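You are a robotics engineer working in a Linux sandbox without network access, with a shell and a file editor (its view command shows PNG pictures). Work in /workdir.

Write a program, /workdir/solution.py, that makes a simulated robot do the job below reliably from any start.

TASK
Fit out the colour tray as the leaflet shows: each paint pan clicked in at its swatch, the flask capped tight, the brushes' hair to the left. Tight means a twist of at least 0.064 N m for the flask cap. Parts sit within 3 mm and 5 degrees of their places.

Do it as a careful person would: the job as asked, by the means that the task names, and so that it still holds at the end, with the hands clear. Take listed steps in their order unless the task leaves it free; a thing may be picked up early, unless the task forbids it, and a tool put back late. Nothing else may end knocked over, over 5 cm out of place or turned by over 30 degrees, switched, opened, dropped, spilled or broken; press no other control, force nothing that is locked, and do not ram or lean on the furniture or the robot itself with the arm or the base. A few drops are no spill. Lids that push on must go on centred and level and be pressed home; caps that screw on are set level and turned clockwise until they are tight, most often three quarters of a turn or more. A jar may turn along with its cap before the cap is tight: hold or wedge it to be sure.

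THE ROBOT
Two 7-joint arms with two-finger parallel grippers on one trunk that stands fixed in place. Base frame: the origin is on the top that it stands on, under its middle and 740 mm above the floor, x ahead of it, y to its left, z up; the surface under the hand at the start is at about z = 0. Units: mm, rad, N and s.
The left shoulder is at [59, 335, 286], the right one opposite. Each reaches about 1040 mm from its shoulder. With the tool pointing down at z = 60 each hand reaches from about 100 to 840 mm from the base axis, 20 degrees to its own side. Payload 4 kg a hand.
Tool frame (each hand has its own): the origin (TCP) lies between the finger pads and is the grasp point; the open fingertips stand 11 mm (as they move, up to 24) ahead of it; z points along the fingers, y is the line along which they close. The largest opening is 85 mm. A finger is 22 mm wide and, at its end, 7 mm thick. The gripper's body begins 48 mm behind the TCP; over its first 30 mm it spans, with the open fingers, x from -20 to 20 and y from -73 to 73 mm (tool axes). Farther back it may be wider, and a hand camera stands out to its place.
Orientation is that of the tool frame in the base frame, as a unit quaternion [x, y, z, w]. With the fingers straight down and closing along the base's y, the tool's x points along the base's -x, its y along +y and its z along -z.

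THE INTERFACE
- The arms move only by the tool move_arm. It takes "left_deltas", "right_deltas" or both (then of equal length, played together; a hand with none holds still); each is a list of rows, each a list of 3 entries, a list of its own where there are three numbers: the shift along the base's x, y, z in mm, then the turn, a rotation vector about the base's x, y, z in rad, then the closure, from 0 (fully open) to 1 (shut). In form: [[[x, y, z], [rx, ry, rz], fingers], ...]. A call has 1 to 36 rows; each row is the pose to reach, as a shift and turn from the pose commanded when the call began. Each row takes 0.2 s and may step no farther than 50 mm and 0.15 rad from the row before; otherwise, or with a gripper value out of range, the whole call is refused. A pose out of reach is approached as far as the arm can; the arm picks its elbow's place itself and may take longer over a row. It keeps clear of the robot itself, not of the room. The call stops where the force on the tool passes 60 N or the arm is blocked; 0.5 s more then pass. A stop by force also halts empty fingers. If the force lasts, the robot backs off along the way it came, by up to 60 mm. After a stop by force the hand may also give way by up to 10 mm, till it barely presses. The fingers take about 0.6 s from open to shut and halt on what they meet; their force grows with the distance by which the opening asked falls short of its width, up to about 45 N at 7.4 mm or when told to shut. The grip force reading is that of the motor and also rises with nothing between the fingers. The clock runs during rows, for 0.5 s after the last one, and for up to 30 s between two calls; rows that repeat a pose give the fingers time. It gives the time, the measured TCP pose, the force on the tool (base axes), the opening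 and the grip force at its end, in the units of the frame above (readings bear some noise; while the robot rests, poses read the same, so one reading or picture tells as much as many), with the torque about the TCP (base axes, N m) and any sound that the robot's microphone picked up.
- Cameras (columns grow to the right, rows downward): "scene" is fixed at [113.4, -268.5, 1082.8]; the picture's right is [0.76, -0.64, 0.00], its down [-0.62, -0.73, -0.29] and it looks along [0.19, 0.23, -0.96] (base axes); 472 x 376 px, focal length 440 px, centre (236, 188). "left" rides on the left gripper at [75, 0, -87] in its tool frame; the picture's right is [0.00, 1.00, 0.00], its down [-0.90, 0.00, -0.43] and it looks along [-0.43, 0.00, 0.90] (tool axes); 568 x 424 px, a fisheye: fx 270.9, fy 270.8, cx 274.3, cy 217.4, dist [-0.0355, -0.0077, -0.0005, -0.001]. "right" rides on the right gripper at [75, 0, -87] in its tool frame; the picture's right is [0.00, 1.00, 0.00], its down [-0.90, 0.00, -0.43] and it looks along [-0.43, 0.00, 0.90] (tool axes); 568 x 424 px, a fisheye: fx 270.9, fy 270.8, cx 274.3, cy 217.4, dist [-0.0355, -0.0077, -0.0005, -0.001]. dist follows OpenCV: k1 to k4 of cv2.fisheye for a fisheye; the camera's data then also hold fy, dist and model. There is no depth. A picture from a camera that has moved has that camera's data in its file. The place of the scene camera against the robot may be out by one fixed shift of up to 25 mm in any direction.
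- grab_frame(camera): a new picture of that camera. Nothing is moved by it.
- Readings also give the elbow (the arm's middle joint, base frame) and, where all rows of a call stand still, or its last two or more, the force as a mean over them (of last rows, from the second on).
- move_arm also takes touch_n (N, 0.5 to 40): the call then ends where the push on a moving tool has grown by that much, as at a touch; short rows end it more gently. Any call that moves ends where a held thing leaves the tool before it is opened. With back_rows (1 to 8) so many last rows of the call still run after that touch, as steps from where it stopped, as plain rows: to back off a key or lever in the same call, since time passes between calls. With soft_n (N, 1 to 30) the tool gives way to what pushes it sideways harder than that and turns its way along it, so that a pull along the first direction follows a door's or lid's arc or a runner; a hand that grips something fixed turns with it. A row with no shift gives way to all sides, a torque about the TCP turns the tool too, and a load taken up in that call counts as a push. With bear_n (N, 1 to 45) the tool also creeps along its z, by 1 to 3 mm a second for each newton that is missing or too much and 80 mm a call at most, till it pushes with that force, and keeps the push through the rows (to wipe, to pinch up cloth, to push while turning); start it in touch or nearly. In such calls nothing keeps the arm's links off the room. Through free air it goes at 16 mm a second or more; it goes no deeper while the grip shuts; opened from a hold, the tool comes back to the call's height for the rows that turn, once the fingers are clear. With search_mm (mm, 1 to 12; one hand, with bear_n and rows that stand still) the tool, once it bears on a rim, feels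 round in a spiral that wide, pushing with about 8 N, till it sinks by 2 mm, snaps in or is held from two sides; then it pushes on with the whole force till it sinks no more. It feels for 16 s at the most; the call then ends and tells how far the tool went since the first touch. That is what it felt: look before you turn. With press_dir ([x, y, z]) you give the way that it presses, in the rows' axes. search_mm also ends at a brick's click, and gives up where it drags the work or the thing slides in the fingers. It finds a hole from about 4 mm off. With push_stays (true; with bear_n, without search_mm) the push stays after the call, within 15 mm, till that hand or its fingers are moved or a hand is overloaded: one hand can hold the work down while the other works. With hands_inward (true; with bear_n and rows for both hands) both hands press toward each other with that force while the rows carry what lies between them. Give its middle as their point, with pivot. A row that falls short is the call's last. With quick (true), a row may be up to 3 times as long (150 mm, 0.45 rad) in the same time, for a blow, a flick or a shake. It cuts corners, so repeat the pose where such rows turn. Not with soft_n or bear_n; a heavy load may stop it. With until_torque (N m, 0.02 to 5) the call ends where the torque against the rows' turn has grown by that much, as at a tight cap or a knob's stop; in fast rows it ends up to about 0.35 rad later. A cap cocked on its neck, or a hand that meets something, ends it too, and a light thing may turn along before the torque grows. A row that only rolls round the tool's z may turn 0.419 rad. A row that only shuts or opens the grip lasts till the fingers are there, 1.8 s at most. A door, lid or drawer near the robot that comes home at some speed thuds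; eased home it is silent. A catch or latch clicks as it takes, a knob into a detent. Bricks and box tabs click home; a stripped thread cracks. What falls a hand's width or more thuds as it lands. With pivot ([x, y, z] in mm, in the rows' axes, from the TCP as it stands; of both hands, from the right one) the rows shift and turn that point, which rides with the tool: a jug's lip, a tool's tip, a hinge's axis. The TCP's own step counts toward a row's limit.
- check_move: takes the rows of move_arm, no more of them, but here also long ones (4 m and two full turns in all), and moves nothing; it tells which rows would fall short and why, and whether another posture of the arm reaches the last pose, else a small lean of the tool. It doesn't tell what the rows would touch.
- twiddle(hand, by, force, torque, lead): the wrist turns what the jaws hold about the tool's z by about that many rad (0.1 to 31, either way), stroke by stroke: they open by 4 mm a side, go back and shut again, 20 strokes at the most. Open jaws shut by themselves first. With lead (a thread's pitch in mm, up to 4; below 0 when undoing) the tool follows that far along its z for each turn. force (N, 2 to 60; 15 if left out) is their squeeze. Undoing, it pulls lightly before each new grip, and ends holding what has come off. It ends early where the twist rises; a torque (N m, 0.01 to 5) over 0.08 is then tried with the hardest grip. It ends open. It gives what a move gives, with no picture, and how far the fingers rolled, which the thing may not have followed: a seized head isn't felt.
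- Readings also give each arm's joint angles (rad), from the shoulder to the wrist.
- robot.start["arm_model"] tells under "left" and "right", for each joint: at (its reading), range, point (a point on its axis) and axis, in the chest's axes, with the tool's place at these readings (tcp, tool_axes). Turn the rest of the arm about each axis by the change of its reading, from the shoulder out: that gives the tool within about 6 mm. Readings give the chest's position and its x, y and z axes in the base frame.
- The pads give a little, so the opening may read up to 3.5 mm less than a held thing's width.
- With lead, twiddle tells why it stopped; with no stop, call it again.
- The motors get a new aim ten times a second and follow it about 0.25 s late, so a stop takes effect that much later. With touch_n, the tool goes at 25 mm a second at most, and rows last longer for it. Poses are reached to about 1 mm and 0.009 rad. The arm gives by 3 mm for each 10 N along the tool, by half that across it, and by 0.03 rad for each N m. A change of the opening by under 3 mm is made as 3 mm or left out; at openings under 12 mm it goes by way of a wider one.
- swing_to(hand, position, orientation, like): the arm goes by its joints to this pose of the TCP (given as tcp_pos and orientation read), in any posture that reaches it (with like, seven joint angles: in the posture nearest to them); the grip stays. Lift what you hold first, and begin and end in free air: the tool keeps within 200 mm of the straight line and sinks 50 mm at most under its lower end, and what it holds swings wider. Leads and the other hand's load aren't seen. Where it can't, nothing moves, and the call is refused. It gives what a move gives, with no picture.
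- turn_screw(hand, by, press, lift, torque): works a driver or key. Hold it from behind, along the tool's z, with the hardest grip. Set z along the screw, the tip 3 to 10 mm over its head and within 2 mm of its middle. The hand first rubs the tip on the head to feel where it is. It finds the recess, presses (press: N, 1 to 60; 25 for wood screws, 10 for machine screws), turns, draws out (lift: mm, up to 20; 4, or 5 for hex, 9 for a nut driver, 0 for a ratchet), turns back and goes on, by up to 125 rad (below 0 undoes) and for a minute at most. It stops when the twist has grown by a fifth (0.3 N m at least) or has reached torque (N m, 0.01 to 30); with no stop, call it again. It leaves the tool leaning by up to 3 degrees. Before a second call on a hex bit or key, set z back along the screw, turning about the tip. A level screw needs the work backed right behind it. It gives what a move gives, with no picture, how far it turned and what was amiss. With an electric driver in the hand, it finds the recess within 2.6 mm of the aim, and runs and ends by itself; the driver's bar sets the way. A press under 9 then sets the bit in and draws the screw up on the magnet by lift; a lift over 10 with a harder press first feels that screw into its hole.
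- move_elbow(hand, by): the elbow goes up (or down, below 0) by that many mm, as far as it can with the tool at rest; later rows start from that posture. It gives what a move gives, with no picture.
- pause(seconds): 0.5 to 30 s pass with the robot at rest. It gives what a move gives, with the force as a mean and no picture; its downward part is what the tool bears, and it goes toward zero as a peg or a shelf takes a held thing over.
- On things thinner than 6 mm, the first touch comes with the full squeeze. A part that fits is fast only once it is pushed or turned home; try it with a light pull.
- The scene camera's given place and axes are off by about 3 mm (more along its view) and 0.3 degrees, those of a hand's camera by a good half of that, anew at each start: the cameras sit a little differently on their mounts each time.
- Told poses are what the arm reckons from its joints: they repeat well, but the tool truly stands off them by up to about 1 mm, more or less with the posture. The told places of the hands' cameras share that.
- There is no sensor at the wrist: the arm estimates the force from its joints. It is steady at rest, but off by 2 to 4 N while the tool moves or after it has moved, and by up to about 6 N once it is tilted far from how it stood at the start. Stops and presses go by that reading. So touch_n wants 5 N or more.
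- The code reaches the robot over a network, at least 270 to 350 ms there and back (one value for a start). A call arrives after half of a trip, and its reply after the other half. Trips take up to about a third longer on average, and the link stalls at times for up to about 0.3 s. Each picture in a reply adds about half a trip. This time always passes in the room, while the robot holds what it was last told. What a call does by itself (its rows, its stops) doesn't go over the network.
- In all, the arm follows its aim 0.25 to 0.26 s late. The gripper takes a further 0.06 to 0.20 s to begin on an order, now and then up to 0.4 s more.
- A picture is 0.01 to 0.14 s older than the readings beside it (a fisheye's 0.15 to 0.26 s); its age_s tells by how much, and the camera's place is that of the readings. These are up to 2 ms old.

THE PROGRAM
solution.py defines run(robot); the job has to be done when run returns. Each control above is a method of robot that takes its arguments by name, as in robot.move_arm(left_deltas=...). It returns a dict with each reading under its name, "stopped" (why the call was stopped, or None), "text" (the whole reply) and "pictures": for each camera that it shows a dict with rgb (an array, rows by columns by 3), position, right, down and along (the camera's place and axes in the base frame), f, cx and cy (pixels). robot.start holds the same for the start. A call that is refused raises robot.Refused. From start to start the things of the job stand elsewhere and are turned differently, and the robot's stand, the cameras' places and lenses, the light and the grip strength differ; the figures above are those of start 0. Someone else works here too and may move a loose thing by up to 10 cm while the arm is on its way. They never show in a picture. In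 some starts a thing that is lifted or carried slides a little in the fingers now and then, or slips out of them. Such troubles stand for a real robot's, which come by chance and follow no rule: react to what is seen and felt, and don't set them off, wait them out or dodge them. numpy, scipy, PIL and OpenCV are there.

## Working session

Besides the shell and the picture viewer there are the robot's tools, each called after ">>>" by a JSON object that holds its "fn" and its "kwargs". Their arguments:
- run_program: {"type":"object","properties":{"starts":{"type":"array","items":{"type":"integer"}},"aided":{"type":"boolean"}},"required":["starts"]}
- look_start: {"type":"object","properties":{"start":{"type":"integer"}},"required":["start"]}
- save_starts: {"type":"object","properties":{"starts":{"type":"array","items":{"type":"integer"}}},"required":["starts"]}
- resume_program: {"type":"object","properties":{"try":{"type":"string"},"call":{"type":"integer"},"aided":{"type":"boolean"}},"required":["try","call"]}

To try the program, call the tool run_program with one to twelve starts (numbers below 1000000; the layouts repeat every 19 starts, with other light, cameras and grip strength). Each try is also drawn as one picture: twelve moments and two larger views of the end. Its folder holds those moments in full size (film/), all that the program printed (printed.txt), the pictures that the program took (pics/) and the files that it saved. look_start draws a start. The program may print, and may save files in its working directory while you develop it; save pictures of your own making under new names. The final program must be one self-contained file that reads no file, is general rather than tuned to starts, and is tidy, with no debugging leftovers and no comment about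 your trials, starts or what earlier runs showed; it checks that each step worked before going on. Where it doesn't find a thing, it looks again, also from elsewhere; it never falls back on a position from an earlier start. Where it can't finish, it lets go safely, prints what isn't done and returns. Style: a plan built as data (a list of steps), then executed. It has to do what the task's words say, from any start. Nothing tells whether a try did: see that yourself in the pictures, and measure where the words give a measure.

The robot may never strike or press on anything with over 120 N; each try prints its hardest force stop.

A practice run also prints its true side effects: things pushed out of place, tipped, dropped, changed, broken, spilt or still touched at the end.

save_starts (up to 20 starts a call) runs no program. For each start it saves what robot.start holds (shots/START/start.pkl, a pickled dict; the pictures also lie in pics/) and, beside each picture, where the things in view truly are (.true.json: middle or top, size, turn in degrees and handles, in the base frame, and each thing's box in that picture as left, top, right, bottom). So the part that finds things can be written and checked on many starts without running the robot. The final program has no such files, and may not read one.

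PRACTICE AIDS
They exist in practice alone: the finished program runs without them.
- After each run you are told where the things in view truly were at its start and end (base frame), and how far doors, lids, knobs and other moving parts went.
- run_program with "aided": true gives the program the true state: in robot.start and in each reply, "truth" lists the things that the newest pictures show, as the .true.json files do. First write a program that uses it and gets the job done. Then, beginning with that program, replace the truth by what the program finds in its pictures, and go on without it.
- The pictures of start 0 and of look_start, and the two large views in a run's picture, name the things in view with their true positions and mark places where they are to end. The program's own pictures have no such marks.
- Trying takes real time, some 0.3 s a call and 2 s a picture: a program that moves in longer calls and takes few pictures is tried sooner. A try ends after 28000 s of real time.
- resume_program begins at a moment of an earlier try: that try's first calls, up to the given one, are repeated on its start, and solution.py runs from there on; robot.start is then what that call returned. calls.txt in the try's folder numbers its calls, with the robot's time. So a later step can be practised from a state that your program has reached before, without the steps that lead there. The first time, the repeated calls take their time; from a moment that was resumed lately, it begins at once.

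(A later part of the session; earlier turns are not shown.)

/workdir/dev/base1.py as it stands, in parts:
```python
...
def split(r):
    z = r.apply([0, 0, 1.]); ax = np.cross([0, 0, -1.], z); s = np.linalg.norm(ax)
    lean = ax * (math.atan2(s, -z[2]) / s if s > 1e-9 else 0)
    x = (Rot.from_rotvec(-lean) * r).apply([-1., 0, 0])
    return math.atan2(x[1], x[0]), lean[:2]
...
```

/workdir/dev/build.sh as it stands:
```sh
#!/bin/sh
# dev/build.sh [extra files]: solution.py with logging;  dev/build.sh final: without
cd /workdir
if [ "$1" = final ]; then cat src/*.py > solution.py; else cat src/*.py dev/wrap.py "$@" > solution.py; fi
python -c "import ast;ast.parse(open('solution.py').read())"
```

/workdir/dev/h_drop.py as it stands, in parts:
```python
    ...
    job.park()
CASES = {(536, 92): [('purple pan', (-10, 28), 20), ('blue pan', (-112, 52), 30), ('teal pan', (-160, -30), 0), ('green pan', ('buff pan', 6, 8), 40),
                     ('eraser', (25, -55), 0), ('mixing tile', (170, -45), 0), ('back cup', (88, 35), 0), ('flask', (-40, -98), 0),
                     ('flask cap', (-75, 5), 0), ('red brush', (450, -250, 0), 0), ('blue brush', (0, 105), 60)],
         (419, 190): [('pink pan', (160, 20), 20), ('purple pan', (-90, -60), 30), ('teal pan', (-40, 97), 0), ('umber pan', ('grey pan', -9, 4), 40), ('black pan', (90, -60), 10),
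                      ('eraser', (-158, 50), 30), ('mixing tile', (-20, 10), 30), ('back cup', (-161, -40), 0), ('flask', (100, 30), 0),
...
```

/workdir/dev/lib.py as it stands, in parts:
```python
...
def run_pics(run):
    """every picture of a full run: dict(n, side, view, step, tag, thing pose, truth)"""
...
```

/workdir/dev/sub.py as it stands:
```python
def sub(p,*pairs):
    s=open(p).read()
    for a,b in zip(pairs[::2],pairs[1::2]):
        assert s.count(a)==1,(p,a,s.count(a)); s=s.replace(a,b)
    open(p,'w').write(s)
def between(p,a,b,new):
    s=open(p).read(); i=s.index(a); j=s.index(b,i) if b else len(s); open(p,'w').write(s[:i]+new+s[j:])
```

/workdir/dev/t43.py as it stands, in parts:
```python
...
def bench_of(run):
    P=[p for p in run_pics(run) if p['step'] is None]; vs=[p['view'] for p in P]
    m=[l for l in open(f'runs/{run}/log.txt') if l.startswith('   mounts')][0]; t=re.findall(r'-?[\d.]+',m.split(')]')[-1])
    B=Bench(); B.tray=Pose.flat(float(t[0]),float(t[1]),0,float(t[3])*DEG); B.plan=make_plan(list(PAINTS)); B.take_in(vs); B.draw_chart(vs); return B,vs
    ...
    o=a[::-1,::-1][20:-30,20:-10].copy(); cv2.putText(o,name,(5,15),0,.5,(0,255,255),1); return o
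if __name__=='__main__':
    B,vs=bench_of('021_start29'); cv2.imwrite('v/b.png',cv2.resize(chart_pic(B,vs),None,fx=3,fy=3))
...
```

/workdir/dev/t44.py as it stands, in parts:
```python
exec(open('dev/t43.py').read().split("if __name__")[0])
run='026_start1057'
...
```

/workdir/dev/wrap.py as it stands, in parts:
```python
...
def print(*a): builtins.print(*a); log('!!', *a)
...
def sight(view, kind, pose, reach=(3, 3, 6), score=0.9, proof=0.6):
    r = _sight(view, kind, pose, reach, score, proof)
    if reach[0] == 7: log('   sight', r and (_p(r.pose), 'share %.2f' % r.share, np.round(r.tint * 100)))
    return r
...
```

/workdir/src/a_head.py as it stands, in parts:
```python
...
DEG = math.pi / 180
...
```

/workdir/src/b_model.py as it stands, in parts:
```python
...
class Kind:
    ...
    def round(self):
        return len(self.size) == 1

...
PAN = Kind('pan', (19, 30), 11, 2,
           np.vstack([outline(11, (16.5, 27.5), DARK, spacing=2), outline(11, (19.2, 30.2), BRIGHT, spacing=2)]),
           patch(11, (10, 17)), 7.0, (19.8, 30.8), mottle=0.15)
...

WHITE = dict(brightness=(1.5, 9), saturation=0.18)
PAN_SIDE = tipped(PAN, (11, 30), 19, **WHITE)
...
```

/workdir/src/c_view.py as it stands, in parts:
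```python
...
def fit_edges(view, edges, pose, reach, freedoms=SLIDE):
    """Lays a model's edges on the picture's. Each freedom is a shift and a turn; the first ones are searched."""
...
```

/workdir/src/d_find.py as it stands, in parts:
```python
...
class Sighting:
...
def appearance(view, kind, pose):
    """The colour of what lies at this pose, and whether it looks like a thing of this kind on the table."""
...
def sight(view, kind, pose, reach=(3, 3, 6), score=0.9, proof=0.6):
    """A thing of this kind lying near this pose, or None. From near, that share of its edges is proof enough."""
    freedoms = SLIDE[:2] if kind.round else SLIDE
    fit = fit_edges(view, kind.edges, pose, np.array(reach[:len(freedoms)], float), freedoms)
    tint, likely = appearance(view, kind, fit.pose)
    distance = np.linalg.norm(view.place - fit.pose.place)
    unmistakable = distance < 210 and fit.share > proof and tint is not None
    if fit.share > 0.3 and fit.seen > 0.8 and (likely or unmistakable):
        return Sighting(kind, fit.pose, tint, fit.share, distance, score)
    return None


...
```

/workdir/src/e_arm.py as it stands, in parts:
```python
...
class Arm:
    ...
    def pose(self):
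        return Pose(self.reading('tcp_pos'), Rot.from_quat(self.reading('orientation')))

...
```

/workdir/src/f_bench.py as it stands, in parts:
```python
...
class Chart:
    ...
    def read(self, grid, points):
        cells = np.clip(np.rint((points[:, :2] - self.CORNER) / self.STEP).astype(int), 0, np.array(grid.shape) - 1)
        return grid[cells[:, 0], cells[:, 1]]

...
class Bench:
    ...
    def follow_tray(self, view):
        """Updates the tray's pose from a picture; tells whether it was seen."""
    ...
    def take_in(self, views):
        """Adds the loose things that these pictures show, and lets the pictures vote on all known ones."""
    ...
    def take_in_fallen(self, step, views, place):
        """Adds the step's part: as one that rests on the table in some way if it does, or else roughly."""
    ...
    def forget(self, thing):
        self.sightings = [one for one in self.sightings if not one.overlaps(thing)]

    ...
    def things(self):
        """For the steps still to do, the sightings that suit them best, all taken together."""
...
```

View /workdir/v/a.png

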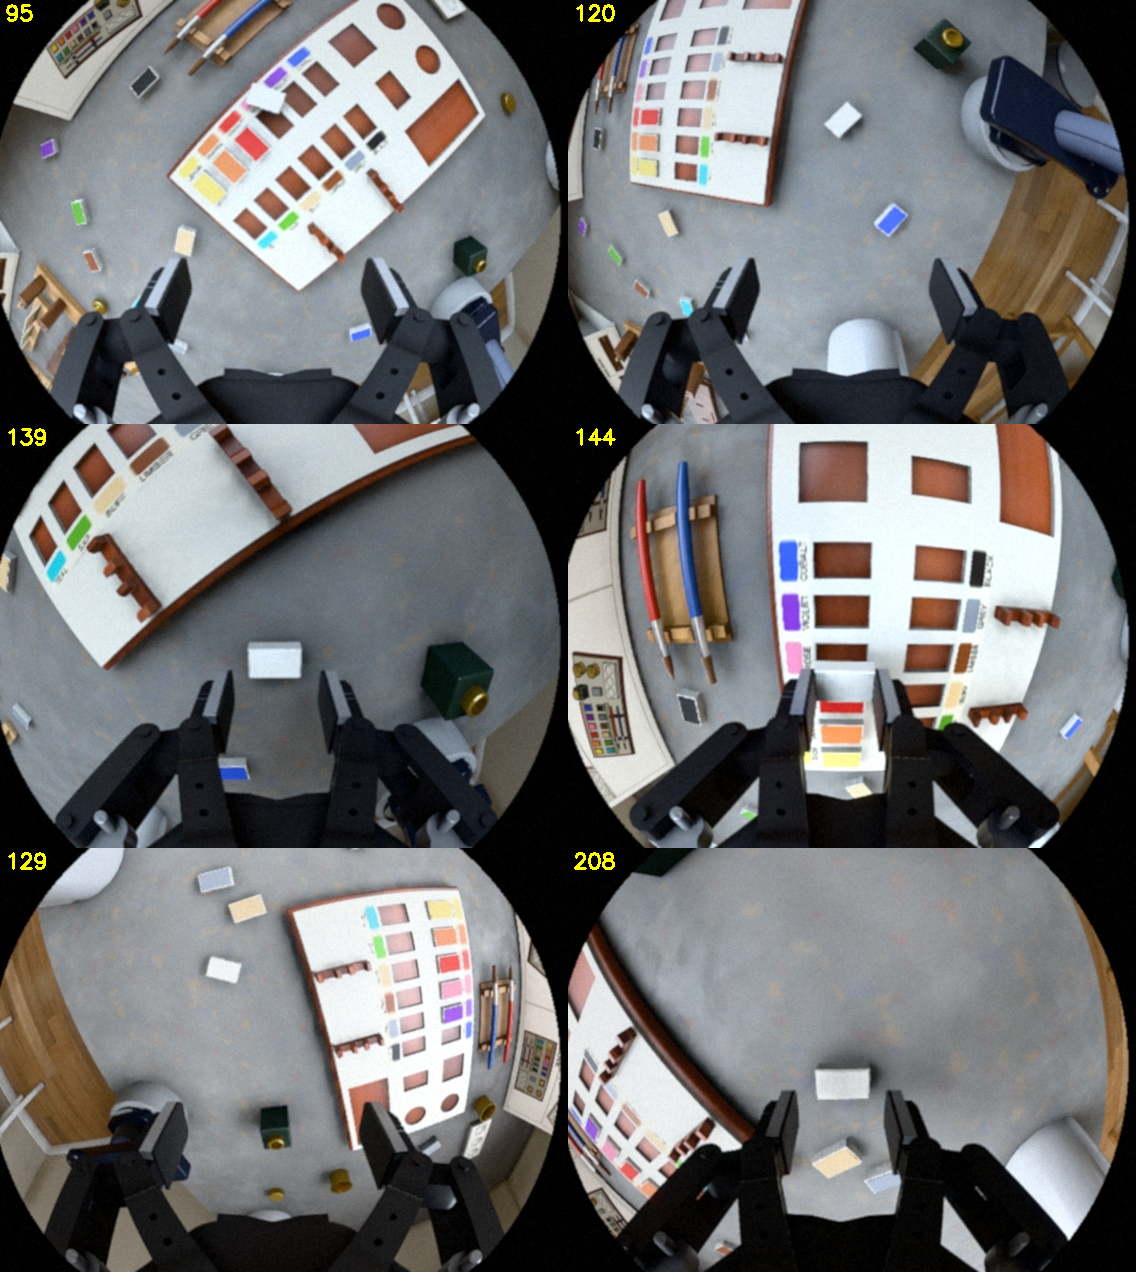

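```bash
cd /workdir && awk '/== front cup/{f=1} /== flask/{f=0} f' runs/029_start2027/log.txt | grep -v "check\|vias" | cut -c1-420; python - <<'E'
exec(open('dev/sub.py').read())
sub('src/d_find.py', '''    unmistakable = distance < 210 and fit.share > proof and tint is not None
    if fit.share > 0.3 and fit.seen > 0.8 and (likely or unmistakable):
        return Sighting(kind, fit.pose, tint, fit.share, distance, score)
    return None
''','''    if tint is None or fit.share <= 0.3 or fit.seen <= 0.8:
        return None
    unmistakable = distance < 210 and fit.share > proof
    upside_down = kind is PAN and fit.share < 0.7 and math.hypot(*tint[:2]) < 0.09 and tint[2] > 0.17
    if (likely or unmistakable) and not upside_down:
        return Sighting(kind, fit.pose, tint, fit.share, distance, score)
    return None
''')
sub('src/b_model.py','WHITE = dict(brightness=(1.5, 9), saturation=0.18)','WHITE = dict(brightness=(1.4, 9), saturation=0.18)')
E
cat > dev/t45.py <<'E'
exec(open('dev/t43.py').read().split("if __name__")[0])
for run,name,sets in (('029_start2015','blue pan',[((123,126,129,132,135),(278,108))]),('029_start2027','pink pan',[((95,98,101,104,109),(370,61)),((120,123,126,130,133),(160,60))])):
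  P=run_pics(run)
  for ns,pl in sets:
    B,vs=bench_of(run); k=[s.name for s in B.plan].index(name); step=B.plan[k]
    for s,t in list(B.things().items()):
        if B.plan.index(s)<=k: B.forget(t)
    for s in B.plan[:k]: s.done=True
    V=[p['view'] for p in P if p['n'] in ns]; B.follow_tray(V[0]); B.take_in(V); B.take_in_fallen(step,V,np.array([*pl,0.]))
    t=B.things().get(step); print(run,t and (t.pose.place,t.pose.yaw/DEG,t.kind.size,t.kind.height,t.kind.turned and t.kind.turned.size,t.rough,t.quality,t.votes,t.doubtful))
    if t and not t.rough:
        for v in V:
            f=fit_edges(v,PAN.edges,t.pose,np.array([4,4,6.])); print('   ',round(f.share,2),appearance(v,PAN,f.pose),appearance(v,t.kind,t.pose)[1])
    print({s.name:tuple(o.pose.place[:2].astype(int)) for s,o in B.things().items() if s.kind is PAN})
E
timeout 550 python dev/t45.py
```

```text
== front cup cpu 44
   take [ 378.3 -359.     0. ] 0.0 (37.5,) q1.00 3 right w 37.5 lean 0 direct
#311 531.1 r 11  [ 378.1 -359.1   68.5] [-112.3    0.3] w 51.2 F [ 0.4  1.  -0.8] Mz 0.09   q [  5  26  15 129 -15  25  89]
#312 pic right 
   sight ('[ 379.5 -359.3    0. ] 0.0', 'share 0.91', array([39., 39., 25.]))
#313 533.7 r 2 {'touch_n': 12} [ 379.9 -359.4   34.2] [-112.7   -0.2] w 51.2 F [-0.1 -1.2  0.2] Mz 0.12   q [  3  32  11 130 -18  19  91]
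#314 535.1 r 1  [ 379.9 -359.4   34.5] [-112.7   -0.2] w 35.2 F [-0.1 -1.3  0.9] Mz 0.12   q [  3  32  11 130 -18  19  91]
#316 539.5 r 16  [ 328.5 -107.4   81.4] [-85.4   0.4] w 35.2 F [ 0.   0.  -0.1] Mz 0.19   q [ 47  26  10 123  -9  30  65]
#317 pic right 
   tray True share 0.86 seen 0.47 dz 0.0
   held [-0.   0.  34.5] -> [-0.   0.  34.5] part at [ 328.6 -107.2   46.9] -85.4 tray [316.9  13.8   0. ] -85.2
#318 542.4 r 2 {'touch_n': 7} [ 329.8 -107.9   52.4] [-85.4  -0.1] w 35.2 F [-1.1 -0.8 -0.3] Mz 0.04 stopped in row 2 (right hand): touch  q [ 46  30   8 124 -10  25  65]
#319 559.9 r 3 {'bear_n': 10, 'search_mm': 3.5} [ 321.9 -107.    42.6] [-82.6  -0.5] w 34.9 F [-0.1 -1.9  9.2] Mz 0.06  ['the right tool went since the first touch: [-6.8, 0.3, -7.6]'] q [ 45  32   7 125  -8  23  65]
#320 561.7 r 2  [ 320.5 -106.4   74. ] [-82.6  -0.4] w 46.1 F [-0.4  0.3  0.5] Mz -0.07   q [ 46  27   7 123  -7  29  64]
   seat True above -5.9
029_start2015 (array([165.94, 138.12,   0.  ]), 54.67133984554838, (19, 30), 11, (11, 30), False, np.float64(0.9422727272727274), [np.float64(0.8181818181818182), np.float64(0.8409090909090909), np.float64(0.9772727272727273), np.float64(0.8181818181818182), np.float64(1.0)], np.False_)
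    0.44 (array([0.01, 0.01, 0.24]), np.True_) True
    0.45 (array([0.02, 0.  , 0.24]), np.True_) True
    0.54 (array([0.01, 0.01, 0.21]), np.True_) True
    0.44 (array([0.02, 0.02, 0.2 ]), np.True_) True
    0.54 (array([0.01, 0.01, 0.23]), np.True_) True
{'blue pan': (np.int64(165), np.int64(138)), 'teal pan': (np.int64(384), np.int64(265)), 'green pan': (np.int64(494), np.int64(301)), 'buff pan': (np.int64(205), np.int64(187)), 'umber pan': (np.int64(442), np.int64(258)), 'grey pan': (np.int64(188), np.int64(224)), 'black pan': (np.int64(324), np.int64(242))}
029_start2027 (array([391.3,  55.1,  19. ]), 116.47058823529412, (25, 36), np.float64(11.0), None, True, np.float64(0.92235), [1.0, 1.0, 1.0, 1.0], np.False_)
{'pink pan': (np.int64(391), np.int64(55)), 'purple pan': (np.int64(558), np.int64(284)), 'blue pan': (np.int64(86), np.int64(142)), 'teal pan': (np.int64(316), np.int64(346)), 'green pan': (np.int64(461), np.int64(306)), 'buff pan': (np.int64(339), np.int64(215)), 'umber pan': (np.int64(407), np.int64(348)), 'grey pan': (np.int64(234), np.int64(367)), 'black pan': (np.int64(494), np.int64(128))}
029_start2027 (array([159.4 ,  59.82,   0.  ]), 150.3712959641332, (19, 30), 11, (11, 30), False, np.float64(1.105909090909091), [np.float64(1.0), np.float64(1.0), np.float64(1.0), np.float64(1.0), np.float64(0.6818181818181818)], np.False_)
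    0.54 (array([0.02, 0.02, 0.25]), np.True_) True
    0.54 (array([0.  , 0.01, 0.25]), np.True_) True
    0.54 (array([0.04, 0.05, 0.22]), np.True_) True
    0.54 (array([-0.  ,  0.01,  0.22]), np.True_) True
    0.37 (array([0.  , 0.02, 0.25]), np.True_) True
{'pink pan': (np.int64(159), np.int64(59)), 'purple pan': (np.int64(558), np.int64(284)), 'blue pan': (np.int64(86), np.int64(142)), 'teal pan': (np.int64(316), np.int64(346)), 'green pan': (np.int64(461), np.int64(306)), 'buff pan': (np.int64(339), np.int64(215)), 'umber pan': (np.int64(407), np.int64(348)), 'grey pan': (np.int64(234), np.int64(367)), 'black pan': (np.int64(494), np.int64(128))}
```

```bash
cd /workdir && dev/build.sh
```

```text
(no output)
```

>>> {"fn": "run_program", "kwargs": {"starts": [2015,2027,2014,2017,2018,2020]}}

```text
start 2015: the program ran to its end; ended at 774 s after 408 calls; force stops 0; side effects: none; picture: runs/030_start2015/film.png
truly, at the start (base frame, mm): colour tray middle [338.0, 20.0, 17.0], turned -90.0 degrees; square water flask middle [158.0, -53.0, 26.0], turned 171.0 degrees; brass dipper cup middle [218.0, -209.0, 14.0], turned -76.0 degrees; brass dipper cup middle [482.0, -149.0, 14.0], turned 74.0 degrees; putty eraser middle [379.0, -199.0, 8.0], turned -62.0 degrees; china mixing tile middle [488.0, -239.0, 8.0], turned -91.0 degrees; red pocket brush middle [508.0, 7.0, 16.0], turned -90.0 degrees; blue pocket brush middle [471.0, 7.0, 16.0], turned -90.0 degrees; yellow paint pan middle [490.0, 141.0, 6.0], turned -99.0 degrees; orange paint pan middle [22.0, 256.0, 6.0], turned 12.0 degrees; red paint pan middle [502.0, 209.0, 6.0], turned -68.0 degrees; pink paint pan middle [273.0, 270.0, 6.0], turned -95.0 degrees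; purple paint pan middle [412.0, 416.0, 6.0], turned 54.0 degrees; blue paint pan middle [135.0, 170.0, 6.0], turned -124.0 degrees; teal paint pan middle [384.0, 265.0, 6.0], turned 11.0 degrees; green paint pan middle [493.0, 300.0, 6.0], turned -116.0 degrees
truly, at the end (base frame, mm): colour tray middle [336.0, 19.0, 17.0], turned -90.0 degrees; square water flask middle [396.0, -42.0, 40.0], turned -92.0 degrees; brass dipper cup middle [397.0, -103.0, 28.0], turned -97.0 degrees; brass dipper cup middle [339.0, -103.0, 28.0], turned 97.0 degrees; putty eraser middle [338.0, -43.0, 22.0], turned -90.0 degrees; china mixing tile middle [276.0, -75.0, 22.0], turned -90.0 degrees; red pocket brush middle [286.0, 72.0, 29.0], turned -90.0 degrees; blue pocket brush middle [257.0, 72.0, 29.0], turned -90.0 degrees; yellow paint pan middle [390.0, 152.0, 20.0], turned 90.0 degrees; orange paint pan middle [390.0, 123.0, 20.0], turned 90.0 degrees; red paint pan middle [390.0, 94.0, 20.0], turned -89.0 degrees; pink paint pan middle [391.0, 65.0, 20.0], turned 90.0 degrees; purple paint pan middle [391.0, 36.0, 20.0], turned 90.0 degrees; blue paint pan middle [391.0, 7.0, 20.0], turned -90.0 degrees; teal paint pan middle [336.0, 151.0, 20.0], turned -89.0 degrees; green paint pan middle [336.0, 122.0, 20.0], turned -89.0 degrees
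buff pan: it slipped out of the fingers
flask: it slipped out of the fingers

start 2027: the program ran to its end; ended at 1301 s after 826 calls; force stops 0; side effects: none; picture: runs/030_start2027/film.png
truly, at the start (base frame, mm): colour tray middle [320.0, 11.0, 17.0], turned -85.0 degrees; square water flask middle [94.0, -42.0, 26.0], turned -114.0 degrees; brass dipper cup middle [379.0, -359.0, 14.0], turned 116.0 degrees; brass dipper cup middle [391.0, -291.0, 14.0], turned -49.0 degrees; putty eraser middle [285.0, -356.0, 8.0], turned -78.0 degrees; china mixing tile middle [407.0, -209.0, 8.0], turned 178.0 degrees; red pocket brush middle [505.0, 20.0, 16.0], turned -83.0 degrees; blue pocket brush middle [468.0, 16.0, 16.0], turned -83.0 degrees; yellow paint pan middle [370.0, 282.0, 6.0], turned -79.0 degrees; orange paint pan middle [102.0, 264.0, 6.0], turned -79.0 degrees; red paint pan middle [450.0, 238.0, 6.0], turned -107.0 degrees; pink paint pan middle [258.0, 303.0, 6.0], turned -98.0 degrees; purple paint pan middle [559.0, 285.0, 6.0], turned -34.0 degrees; blue paint pan middle [87.0, 143.0, 6.0], turned 157.0 degrees; teal paint pan middle [316.0, 348.0, 6.0], turned -172.0 degrees; green paint pan middle [462.0, 307.0, 6.0], turned -126.0 degrees
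truly, at the end (base frame, mm): colour tray middle [313.0, 15.0, 17.0], turned -85.0 degrees; square water flask middle [378.0, -41.0, 40.0], turned 3.0 degrees; brass dipper cup middle [383.0, -101.0, 28.0], turned 164.0 degrees; brass dipper cup middle [326.0, -106.0, 28.0], turned -22.0 degrees; putty eraser middle [321.0, -47.0, 22.0], turned -85.0 degrees; china mixing tile middle [261.0, -84.0, 22.0], turned -85.0 degrees; red pocket brush middle [259.0, 65.0, 29.0], turned -86.0 degrees; blue pocket brush middle [230.0, 61.0, 29.0], turned -85.0 degrees; yellow paint pan middle [357.0, 152.0, 20.0], turned -86.0 degrees; orange paint pan middle [187.0, 136.0, 6.0], turned 110.0 degrees; red paint pan middle [362.0, 94.0, 20.0], turned -85.0 degrees; pink paint pan middle [364.0, 65.0, 20.0], turned 95.0 degrees; purple paint pan middle [366.0, 36.0, 20.0], turned -86.0 degrees; blue paint pan middle [369.0, 7.0, 20.0], turned 95.0 degrees; teal paint pan middle [359.0, 123.0, 20.0], turned 94.0 degrees; green paint pan middle [328.0, 229.0, 6.0], turned -60.0 degrees
orange pan: it slipped out of the fingers
orange pan: no hand can take it
orange pan: no hand can take it
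orange pan: the fingers did not close on it
orange pan: the fingers did not close on it
orange pan: the fingers did not close on it
orange pan: the fingers did not close on it
orange pan: the fingers did not close on it
orange pan: the fingers did not close on it
orange pan: the fingers did not close on it
orange pan: the fingers did not close on it
orange pan: the fingers did not close on it
orange pan: no hand can take it
orange pan: the fingers did not close on it
orange pan: the fingers did not close on it
orange pan: the fingers did not close on it
orange pan: the fingers did not close on it
Not done: orange pan (it lies in its well, but no click was heard)

start 2014: the program ran to its end; ended at 1015 s after 551 calls; force stops 0; side effects: none; picture: runs/030_start2014/film.png
truly, at the start (base frame, mm): colour tray middle [332.0, -65.0, 17.0], turned -90.0 degrees; square water flask middle [259.0, -341.0, 26.0], turned -76.0 degrees; brass dipper cup middle [451.0, -264.0, 14.0], turned -44.0 degrees; brass dipper cup middle [146.0, -268.0, 14.0], turned -165.0 degrees; putty eraser middle [181.0, -158.0, 8.0], turned -20.0 degrees; china mixing tile middle [487.0, -407.0, 8.0], turned -135.0 degrees; red pocket brush middle [512.0, -81.0, 16.0], turned -86.0 degrees; blue pocket brush middle [475.0, -83.0, 16.0], turned -86.0 degrees; yellow paint pan middle [392.0, 165.0, 6.0], turned -83.0 degrees; orange paint pan middle [120.0, 162.0, 6.0], turned 12.0 degrees; red paint pan middle [510.0, 104.0, 6.0], turned 114.0 degrees; pink paint pan middle [262.0, 128.0, 6.0], turned -79.0 degrees; purple paint pan middle [392.0, 247.0, 6.0], turned 70.0 degrees; blue paint pan middle [107.0, 107.0, 6.0], turned -91.0 degrees; teal paint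 pan middle [238.0, 247.0, 6.0], turned 172.0 degrees; green paint pan middle [493.0, 203.0, 6.0], turned -136.0 degrees
truly, at the end (base frame, mm): colour tray middle [328.0, -68.0, 17.0], turned -90.0 degrees; square water flask middle [388.0, -130.0, 40.0], turned -2.0 degrees; brass dipper cup middle [389.0, -190.0, 28.0], turned 1.0 degrees; brass dipper cup middle [331.0, -190.0, 28.0], turned -137.0 degrees; putty eraser middle [330.0, -131.0, 22.0], turned 90.0 degrees; china mixing tile middle [268.0, -163.0, 22.0], turned 90.0 degrees; red pocket brush middle [278.0, -15.0, 29.0], turned -90.0 degrees; blue pocket brush middle [249.0, -15.0, 29.0], turned -90.0 degrees; yellow paint pan middle [383.0, 64.0, 20.0], turned -90.0 degrees; orange paint pan middle [383.0, 35.0, 20.0], turned -90.0 degrees; red paint pan middle [383.0, 6.0, 20.0], turned 90.0 degrees; pink paint pan middle [383.0, -23.0, 20.0], turned -91.0 degrees; purple paint pan middle [383.0, -52.0, 20.0], turned 90.0 degrees; blue paint pan middle [383.0, -81.0, 20.0], turned -90.0 degrees; teal paint pan middle [329.0, 64.0, 20.0], turned -90.0 degrees; green paint pan middle [329.0, 35.0, 20.0], turned 90.0 degrees
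teal pan: it slipped out of the fingers
buff pan: it slipped out of the fingers
buff pan: it slipped out of the fingers
back cup: it slipped out of the fingers

start 2017: the program ran to its end; ended at 738 s after 358 calls; force stops 0; side effects: none; picture: runs/030_start2017/film.png
truly, at the start (base frame, mm): colour tray middle [345.0, -6.0, 17.0], turned -88.0 degrees; square water flask middle [153.0, -156.0, 26.0], turned -47.0 degrees; brass dipper cup middle [221.0, -234.0, 14.0], turned 10.0 degrees; brass dipper cup middle [286.0, -332.0, 14.0], turned -87.0 degrees; putty eraser middle [373.0, -293.0, 8.0], turned 9.0 degrees; china mixing tile middle [473.0, -245.0, 8.0], turned 165.0 degrees; red pocket brush middle [519.0, 20.0, 16.0], turned -90.0 degrees; blue pocket brush middle [482.0, 20.0, 16.0], turned -90.0 degrees; yellow paint pan middle [295.0, 318.0, 6.0], turned -99.0 degrees; orange paint pan middle [198.0, 339.0, 6.0], turned 58.0 degrees; red paint pan middle [383.0, 250.0, 6.0], turned -89.0 degrees; pink paint pan middle [263.0, 223.0, 6.0], turned -78.0 degrees; purple paint pan middle [495.0, 340.0, 6.0], turned 29.0 degrees; blue paint pan middle [111.0, 128.0, 6.0], turned -113.0 degrees; teal paint pan middle [183.0, 257.0, 6.0], turned 162.0 degrees; green paint pan middle [456.0, 285.0, 6.0], turned -171.0 degrees
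truly, at the end (base frame, mm): colour tray middle [340.0, -2.0, 17.0], turned -86.0 degrees; square water flask middle [404.0, -60.0, 40.0], turned 2.0 degrees; brass dipper cup middle [408.0, -120.0, 28.0], turned -8.0 degrees; brass dipper cup middle [351.0, -124.0, 28.0], turned -40.0 degrees; putty eraser middle [346.0, -63.0, 22.0], turned 94.0 degrees; china mixing tile middle [287.0, -101.0, 22.0], turned -86.0 degrees; red pocket brush middle [288.0, 41.0, 29.0], turned -86.0 degrees; blue pocket brush middle [259.0, 45.0, 29.0], turned -86.0 degrees; yellow paint pan middle [386.0, 133.0, 20.0], turned -86.0 degrees; orange paint pan middle [388.0, 104.0, 20.0], turned 94.0 degrees; red paint pan middle [390.0, 75.0, 20.0], turned -86.0 degrees; pink paint pan middle [392.0, 46.0, 20.0], turned -86.0 degrees; purple paint pan middle [394.0, 17.0, 20.0], turned -86.0 degrees; blue paint pan middle [396.0, -12.0, 20.0], turned -86.0 degrees; teal paint pan middle [333.0, 130.0, 20.0], turned 94.0 degrees; green paint pan middle [334.0, 101.0, 20.0], turned 94.0 degrees
buff pan: it is not where it was seen

start 2018: the program ran to its end; ended at 547 s after 283 calls; force stops 0; side effects: none; picture: runs/030_start2018/film.png
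truly, at the start (base frame, mm): colour tray middle [346.0, -140.0, 17.0], turned -91.0 degrees; square water flask middle [325.0, -355.0, 26.0], turned -96.0 degrees; brass dipper cup middle [490.0, -262.0, 14.0], turned -28.0 degrees; brass dipper cup middle [372.0, -415.0, 14.0], turned 60.0 degrees; putty eraser middle [126.0, -210.0, 8.0], turned 89.0 degrees; china mixing tile middle [455.0, -402.0, 8.0], turned 76.0 degrees; red pocket brush middle [519.0, -130.0, 16.0], turned -90.0 degrees; blue pocket brush middle [482.0, -130.0, 16.0], turned -90.0 degrees; yellow paint pan middle [259.0, 50.0, 6.0], turned -95.0 degrees; orange paint pan middle [107.0, 89.0, 6.0], turned -27.0 degrees; red paint pan middle [514.0, 77.0, 6.0], turned -71.0 degrees; pink paint pan middle [373.0, 137.0, 6.0], turned -111.0 degrees; purple paint pan middle [486.0, 176.0, 6.0], turned -47.0 degrees; blue paint pan middle [190.0, -23.0, 6.0], turned -90.0 degrees; teal paint pan middle [327.0, 185.0, 6.0], turned 110.0 degrees; green paint pan middle [436.0, 109.0, 6.0], turned -99.0 degrees
truly, at the end (base frame, mm): colour tray middle [336.0, -133.0, 17.0], turned -90.0 degrees; square water flask middle [396.0, -196.0, 40.0], turned -92.0 degrees; brass dipper cup middle [338.0, -255.0, 28.0], turned 16.0 degrees; brass dipper cup middle [395.0, -256.0, 29.0], turned 100.0 degrees; putty eraser middle [337.0, -195.0, 22.0], turned 90.0 degrees; china mixing tile middle [276.0, -228.0, 22.0], turned 90.0 degrees; red pocket brush middle [287.0, -80.0, 29.0], turned -90.0 degrees; blue pocket brush middle [258.0, -79.0, 29.0], turned -90.0 degrees; yellow paint pan middle [392.0, -2.0, 20.0], turned -90.0 degrees; orange paint pan middle [392.0, -31.0, 20.0], turned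 90.0 degrees; red paint pan middle [392.0, -60.0, 20.0], turned -91.0 degrees; pink paint pan middle [391.0, -89.0, 20.0], turned -90.0 degrees; purple paint pan middle [391.0, -118.0, 20.0], turned -91.0 degrees; blue paint pan middle [391.0, -147.0, 20.0], turned -90.0 degrees; teal paint pan middle [338.0, -1.0, 20.0], turned 90.0 degrees; green paint pan middle [338.0, -30.0, 20.0], turned -90.0 degrees

start 2020: the program ran to its end; ended at 773 s after 400 calls; force stops 0; side effects: none; picture: runs/030_start2020/film.png
truly, at the start (base frame, mm): colour tray middle [344.0, 29.0, 17.0], turned -88.0 degrees; square water flask middle [257.0, -230.0, 26.0], turned -76.0 degrees; brass dipper cup middle [187.0, 64.0, 14.0], turned 47.0 degrees; brass dipper cup middle [460.0, -241.0, 14.0], turned 146.0 degrees; putty eraser middle [397.0, -206.0, 8.0], turned 78.0 degrees; china mixing tile middle [85.0, -189.0, 8.0], turned 94.0 degrees; red pocket brush middle [519.0, 20.0, 16.0], turned -90.0 degrees; blue pocket brush middle [482.0, 20.0, 16.0], turned -90.0 degrees; yellow paint pan middle [375.0, 274.0, 6.0], turned -94.0 degrees; orange paint pan middle [225.0, 392.0, 6.0], turned -68.0 degrees; red paint pan middle [507.0, 233.0, 6.0], turned -100.0 degrees; pink paint pan middle [293.0, 288.0, 6.0], turned -115.0 degrees; purple paint pan middle [461.0, 401.0, 6.0], turned -162.0 degrees; blue paint pan middle [168.0, 134.0, 6.0], turned 63.0 degrees; teal paint pan middle [302.0, 355.0, 6.0], turned 165.0 degrees; green paint pan middle [447.0, 229.0, 6.0], turned -129.0 degrees
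truly, at the end (base frame, mm): colour tray middle [331.0, 34.0, 17.0], turned -87.0 degrees; square water flask middle [395.0, -25.0, 40.0], turned 1.0 degrees; brass dipper cup middle [340.0, -88.0, 28.0], turned 6.0 degrees; brass dipper cup middle [398.0, -85.0, 28.0], turned -167.0 degrees; putty eraser middle [336.0, -28.0, 22.0], turned 93.0 degrees; china mixing tile middle [276.0, -64.0, 22.0], turned 93.0 degrees; red pocket brush middle [279.0, 84.0, 29.0], turned -87.0 degrees; blue pocket brush middle [250.0, 82.0, 30.0], turned -87.0 degrees; yellow paint pan middle [379.0, 168.0, 20.0], turned -86.0 degrees; orange paint pan middle [381.0, 139.0, 20.0], turned 93.0 degrees; red paint pan middle [382.0, 111.0, 20.0], turned -87.0 degrees; pink paint pan middle [384.0, 82.0, 20.0], turned -86.0 degrees; purple paint pan middle [385.0, 53.0, 20.0], turned 93.0 degrees; blue paint pan middle [387.0, 24.0, 20.0], turned 93.0 degrees; teal paint pan middle [325.0, 165.0, 20.0], turned 93.0 degrees; green paint pan middle [327.0, 137.0, 20.0], turned -87.0 degrees
orange pan: it slipped out of the fingers
buff pan: it slipped out of the fingers
```

```bash
cd /workdir; python dev/sum.py 030 | sed 's/STOP#[0-9]* the held thing left the tool[^!]*//g' | cut -c1-1300; awk '/== orange pan/{f=1} f' runs/030_start2027/log.txt | grep -v "check\|vias" | grep "take\|sight\|fallen\|!!\|touch_n\|things\|left the" | head -40 | cut -c1-190
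```

```text
030_start2014 ['[]'] survey 53s | yellow 23s l 0.2 | orange 24s r 1.3 | red 20s r S 4.4 | pink 34s r S 0.8 | purple 22s l 1.2 | blue 28s r S 4.6 | teal 191s r !#120 it slipped out of the fingers! look F l>-32 l>42 look F l 1.1 | green 29s l 1.0 | buff 188s l !#260 it slipped out of the fingers! UNTW look F l !#302 it slipped out of the fingers! look F l>0 look F r 1.0 | umber 19s r S 4.7 | grey 33s r S 3.4 | black 17s r S 4.2 | eraser 31s l S 0.3 | mixing tile 34s r S 0.2 | back cup 44s r !#438 it slipped out of the fingers! look F r -0.2 | front cup 35s r>-30 r -0.1 | flask 43s r>-16 r S 0.5 | flask cap 99s r>-23 r S T0.370 3.6 | red brush 17s r -0.7 | blue brush 22s r -0.6 | cpu 95
030_start2015 ['blue br 472,6 q65/1?', '[]'] survey 55s | yellow 28s l S 4.1 | orange 45s l>-36 l S 4.8 | red 16s l 1.6 | pink 26s r 1.3 | purple 24s l S 5.0 | blue 30s r S 3.9 | teal 23s l S 3.9 | green 21s l 1.3 | buff 104s r !#160 it slipped out of the fingers! look F r S 1.2 | umber 19s l -0.3 | grey 31s r 1.2 | black 16s r -0.1 | eraser 25s r S -0.1 | mixing tile 26s r slid#257[ 3.2  0.7 27.9] S -0.5 | back cup 21s l -0.3 | front cup 21s r -0.3 | flask 105s r !#292 it slipped out of the fingers! look F r>-32 look F r -0.3 | flask cap 85s r>-30 r T0.200 3.3 | red brush 20s r -0.6 | blue brush 22s r -0.8 | cpu 63
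030_start2017 ['red bru 524,21 q54/1?', '[]'] survey 55s | yellow 44s l S 3.6 | orange 37s l>-23 l S 4.2 | red 17s l 1.3 | pink 24s r 1.1 | purple 24s l S 3.9 | blue 27s r 1.0 | teal 38s r>-16 r S 3.9 | green 26s l S 5.0 | buff 69s r !#162 it is not where it was seen! look F l S 3.6 | umber 17s l 0.9 | grey 24s l S 3.5 | black 20s l S 4.7 | eraser 33s r S -0.1 | mixing tile 19s r -0.1 | back cup 22s l -0.2 | front cup 39s r>-8 r -0.2 | flask 25s l -0.2 | flask cap 108s l>-16 l S T0.190 2.1 | red brush 37s look look look l -0.7 | blue brush 22s l -0.6 | cpu 45
030_start2018 ['[]'] survey 53s | yellow 24s l 1.2 | orange 23s l S 3.9 | red 23s l S 3.6 | pink 17s l 1.3 | purple 21s l S 4.7 | blue 18s l 1.3 | teal 18s l 1.3 | green 18s l S 5.0 | buff 16s l 1.3 | umber 18s l 1.5 | grey 21s l S 4.2 | black 17s l 1.4 | eraser 54s l>-16 l S 0.2 | mixing tile 23s r 0.1 | back cup 21s r S -2.2 | front cup 17s r 0.0 | flask 16s r 0.2 | flask cap 83s r>-16 r T0.280 3.4 | red brush 16s r -0.8 | blue brush 22s r -1.0 | cpu 29
030_start2020 ['blue br 483,17 q66/1?', "['red brush']"] survey 50s | yellow 24s l 1.6 | orange 82s l>-36 l !#71 it slipped out of the fingers! look F l S 4.5 | red 31s l S 3.6 | pink 14s l -0.1 | purple 21s l S 4.7 | blue 23s r 1.2 | teal 24s l S 4.2 | green 15s l 1.4 | buff 102s l !#179 it slipped out of the fingers! look F l>0 look F l 1.4 | umber 19s l S 4.1 | grey 40s l>-23 l S 4.4 | black 30s l S 4.3 | eraser 32s l S -0.3 | mixing tile 55s r>-23 r S -0.1 | back cup 15s r 0.3 | front cup 19s r 0.0 | flask 40s l S -0.3 | flask cap 88s l>-23 l S T0.300 3.3 | red brush 16s l -0.4 | blue brush 21s l -1.0 | cpu 68
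030_start2027 ['blue br 468,13 q64/1?', '[]'] survey 50s | yellow 23s l 1.1 | orange 344s l>-36 !#58 it slipped out of the fingers! look F !#73 no hand can take it! look F !#89 no hand can take it! look F l>0 !#113 the fingers did not close on it! look F l>0 !#134 the fingers did not close on it! look F l>0 !#155 the fingers did not close on it! look F l>0 !#176 the fingers did not close on it! look F l>0 !#197 the fingers did not close on it! look F l>0 !#218 the fingers did not close on it! look F l>0 !#239 the fingers did not close on it! look F l>0 !#260 the fingers did not close on it! look F l>0 !#283 the fingers did not close on it! look F | red 26s l S 4.7 | pink 25s r 0.9 | purple 34s l S 4.1 | blue 22s r -0.1 | teal 26s l 0.9 | green 17s l 1.1 | buff 43s look look look look l S 4.2 | umber 17s l 0.8 | grey 37s l>-36 l S 4.5 | black 30s l S 3.7 | eraser 38s r>-8 r 0.0 | mixing tile 18s r 0.2 | back cup 16s r 0.1 | front cup 17s r -0.5 | flask 20s r 0.3 | flask cap 72s l T0.220 3.2 | red brush 21s l -0.7 | blue brush 16s l -0.7 | orange 378s look F- look F- look F- look F- look F- look F !#650 no hand can take it! look F l>0 !#672 the fingers did not close on it! look F l>0 !#695 the fingers did not close on it! look F l>0 !#719 the fingers did not close on it! look F- lo
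   take [101.9 263.3   0. ] 101.1 (19, 30) q0.85 5 left w 30 lean -36 staged
   sight ('[102.3 261.9   0. ] 101.5', 'share 0.82', array([48., 26., 20.]))
#55 80.2 l 2 {'touch_n': 12} [104.8 248.   25.9] [-258.5  -35.9] w 44.0 F [0.8 1.3 0.9] Mz 0.17   q [ 75  43   4 139   1  32   5]
#58 85.4 l 19  [200.3 203.9  72. ] [-239.3  -35.8] w 21.9 F [-1.1  0.7  0.1] Mz -0.22 stopped in row 8 (left hand): the held thing left the tool  q [ 59  37  12 122   0  55  12]
!! orange pan: it slipped out of the fingers
   things red pan 450,237 q96/6; pink pa 258,302 q101/9; purple  559,284 q86/3; blue pa 86,142 q104/6; teal pa 316,346 q101/6; green p 462,306 q92/3; buff pa 339,215 q103/10; umber p 407,349
   fallen 5 views at [194.3 214.   55.8] ('[193.5 135.    1. ] 116.5', (19, 30), 11, '0.91', 'tilt 0')
!! orange pan: no hand can take it
   things red pan 450,237 q101/9; pink pa 258,302 q104/14; purple  559,284 q86/3; blue pa 86,142 q104/6; teal pa 316,346 q104/11; green p 462,306 q96/7; buff pa 339,215 q108/15; umber p 407,
   fallen 5 views at [302.3 188.  143.2] ('[192.7 134.5   0.1] 116.5', (19, 30), 11, '0.72', 'tilt 0')
!! orange pan: no hand can take it
   things red pan 450,237 q103/14; pink pa 258,302 q104/19; purple  559,284 q98/7; blue pa 86,142 q104/6; teal pa 316,346 q106/16; green p 462,306 q97/9; buff pa 339,215 q110/20; umber p 407
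   fallen 5 views at [410.  161.6 143.2] ('[341.2 215.2   8. ] 31.8', (19, 30), 11, '0.82', 'tilt 0')
   take [341.2 215.2   8. ] 31.8 (25, 36) q1.04R 4 left w 36 lean 0 staged
#111 162.5 l 2 {'touch_n': 12} [341.3 215.3  34.9] [31.7  0.1] w 49.1 F [-0.1  0.  -0.1] Mz -0.01   q [ 14  31  -9 132  17  16 108]
!! orange pan: the fingers did not close on it
   things red pan 450,237 q104/19; pink pa 258,302 q105/24; purple  559,284 q100/9; blue pa 86,142 q104/6; teal pa 316,346 q108/21; green p 462,306 q99/13; buff pa 338,218 q106/5; umber p 40
   fallen 5 views at [341.3 215.1  14.4] ('[338.8 217.7   8. ] 31.8', (19, 30), 11, '0.83', 'tilt 0')
   take [338.8 217.7   8. ] 31.8 (25, 36) q1.05R 4 left w 36 lean 0 staged
#132 192.1 l 2 {'touch_n': 12} [339.4 218.3  34.5] [31.6 -0.1] w 49.1 F [-0.3 -0.2 -0.3] Mz -0.04   q [ 13  31 -10 133  19  16 107]
!! orange pan: the fingers did not close on it
   things red pan 450,237 q104/24; pink pa 258,302 q106/29; purple  559,284 q100/11; blue pa 86,142 q104/6; teal pa 316,346 q109/26; green p 462,306 q99/17; buff pa 339,214 q106/5; umber p 4
   fallen 5 views at [339.1 218.   14.5] ('[340.  215.5   8. ] 31.8', (19, 30), 11, '0.86', 'tilt 0')
   take [340.  215.5   8. ] 31.8 (25, 36) q1.07R 4 left w 36 lean 0 staged
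#153 221.4 l 2 {'touch_n': 12} [340.7 215.8  34.1] [31.8 -0.3] w 49.1 F [-0.2  0.8 -0.7] Mz 0.07   q [ 13  31 -10 132  20  16 105]
!! orange pan: the fingers did not close on it
   things red pan 450,237 q105/29; pink pa 258,302 q106/34; purple  559,284 q100/13; blue pa 86,142 q104/6; teal pa 316,346 q109/31; green p 462,306 q100/21; buff pa 340,214 q105/5; umber p 
   fallen 5 views at [339.7 215.8  13.9] ('[340.6 215.    8. ] 31.8', (19, 30), 11, '0.85', 'tilt 0')
   take [340.6 215.    8. ] 31.8 (25, 36) q1.07R 4 left w 36 lean 0 staged
#174 250.6 l 2 {'touch_n': 12} [340.5 215.   34.6] [31.9  0. ] w 49.1 F [1.1 1.3 0.3] Mz -0.06   q [ 13  31 -11 132  20  16 105]
!! orange pan: the fingers did not close on it
   things red pan 450,237 q105/34; pink pa 258,302 q106/39; purple  559,284 q100/15; blue pa 86,142 q104/6; teal pa 316,346 q110/36; green p 462,306 q100/25; buff pa 340,213 q108/5; umber p 
   fallen 5 views at [340.6 214.9  14.7] ('[341.5 212.4   8. ] 31.8', (19, 30), 11, '0.84', 'tilt 0')
   take [341.5 212.4   8. ] 31.8 (25, 36) q1.05R 4 left w 36 lean 0 staged
#195 281.0 l 2 {'touch_n': 12} [341.5 212.2  35. ] [31.8 -0.1] w 49.1 F [-0.3 -1.  -0.7] Mz -0.05   q [ 13  32 -12 132  22  17 103]
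!! orange pan: the fingers did not close on it
   things red pan 450,237 q105/39; pink pa 258,302 q107/44; purple  559,284 q100/17; blue pa 86,142 q104/6; teal pa 316,346 q111/41; green p 462,306 q102/29; buff pa 343,209 q106/5; umber p 
   fallen 5 views at [341.4 212.4  15.3] ('[344.  208.2   8. ] 31.8', (19, 30), 11, '0.82', 'tilt 0')
   take [344.  208.2   8. ] 31.8 (25, 36) q1.04R 4 left w 36 lean 0 staged
#216 311.3 l 2 {'touch_n': 12} [344.1 208.1  34.4] [31.8 -0.1] w 49.1 F [0.4 0.3 0.4] Mz 0.01   q [ 13  32 -13 131  23  18 101]
```

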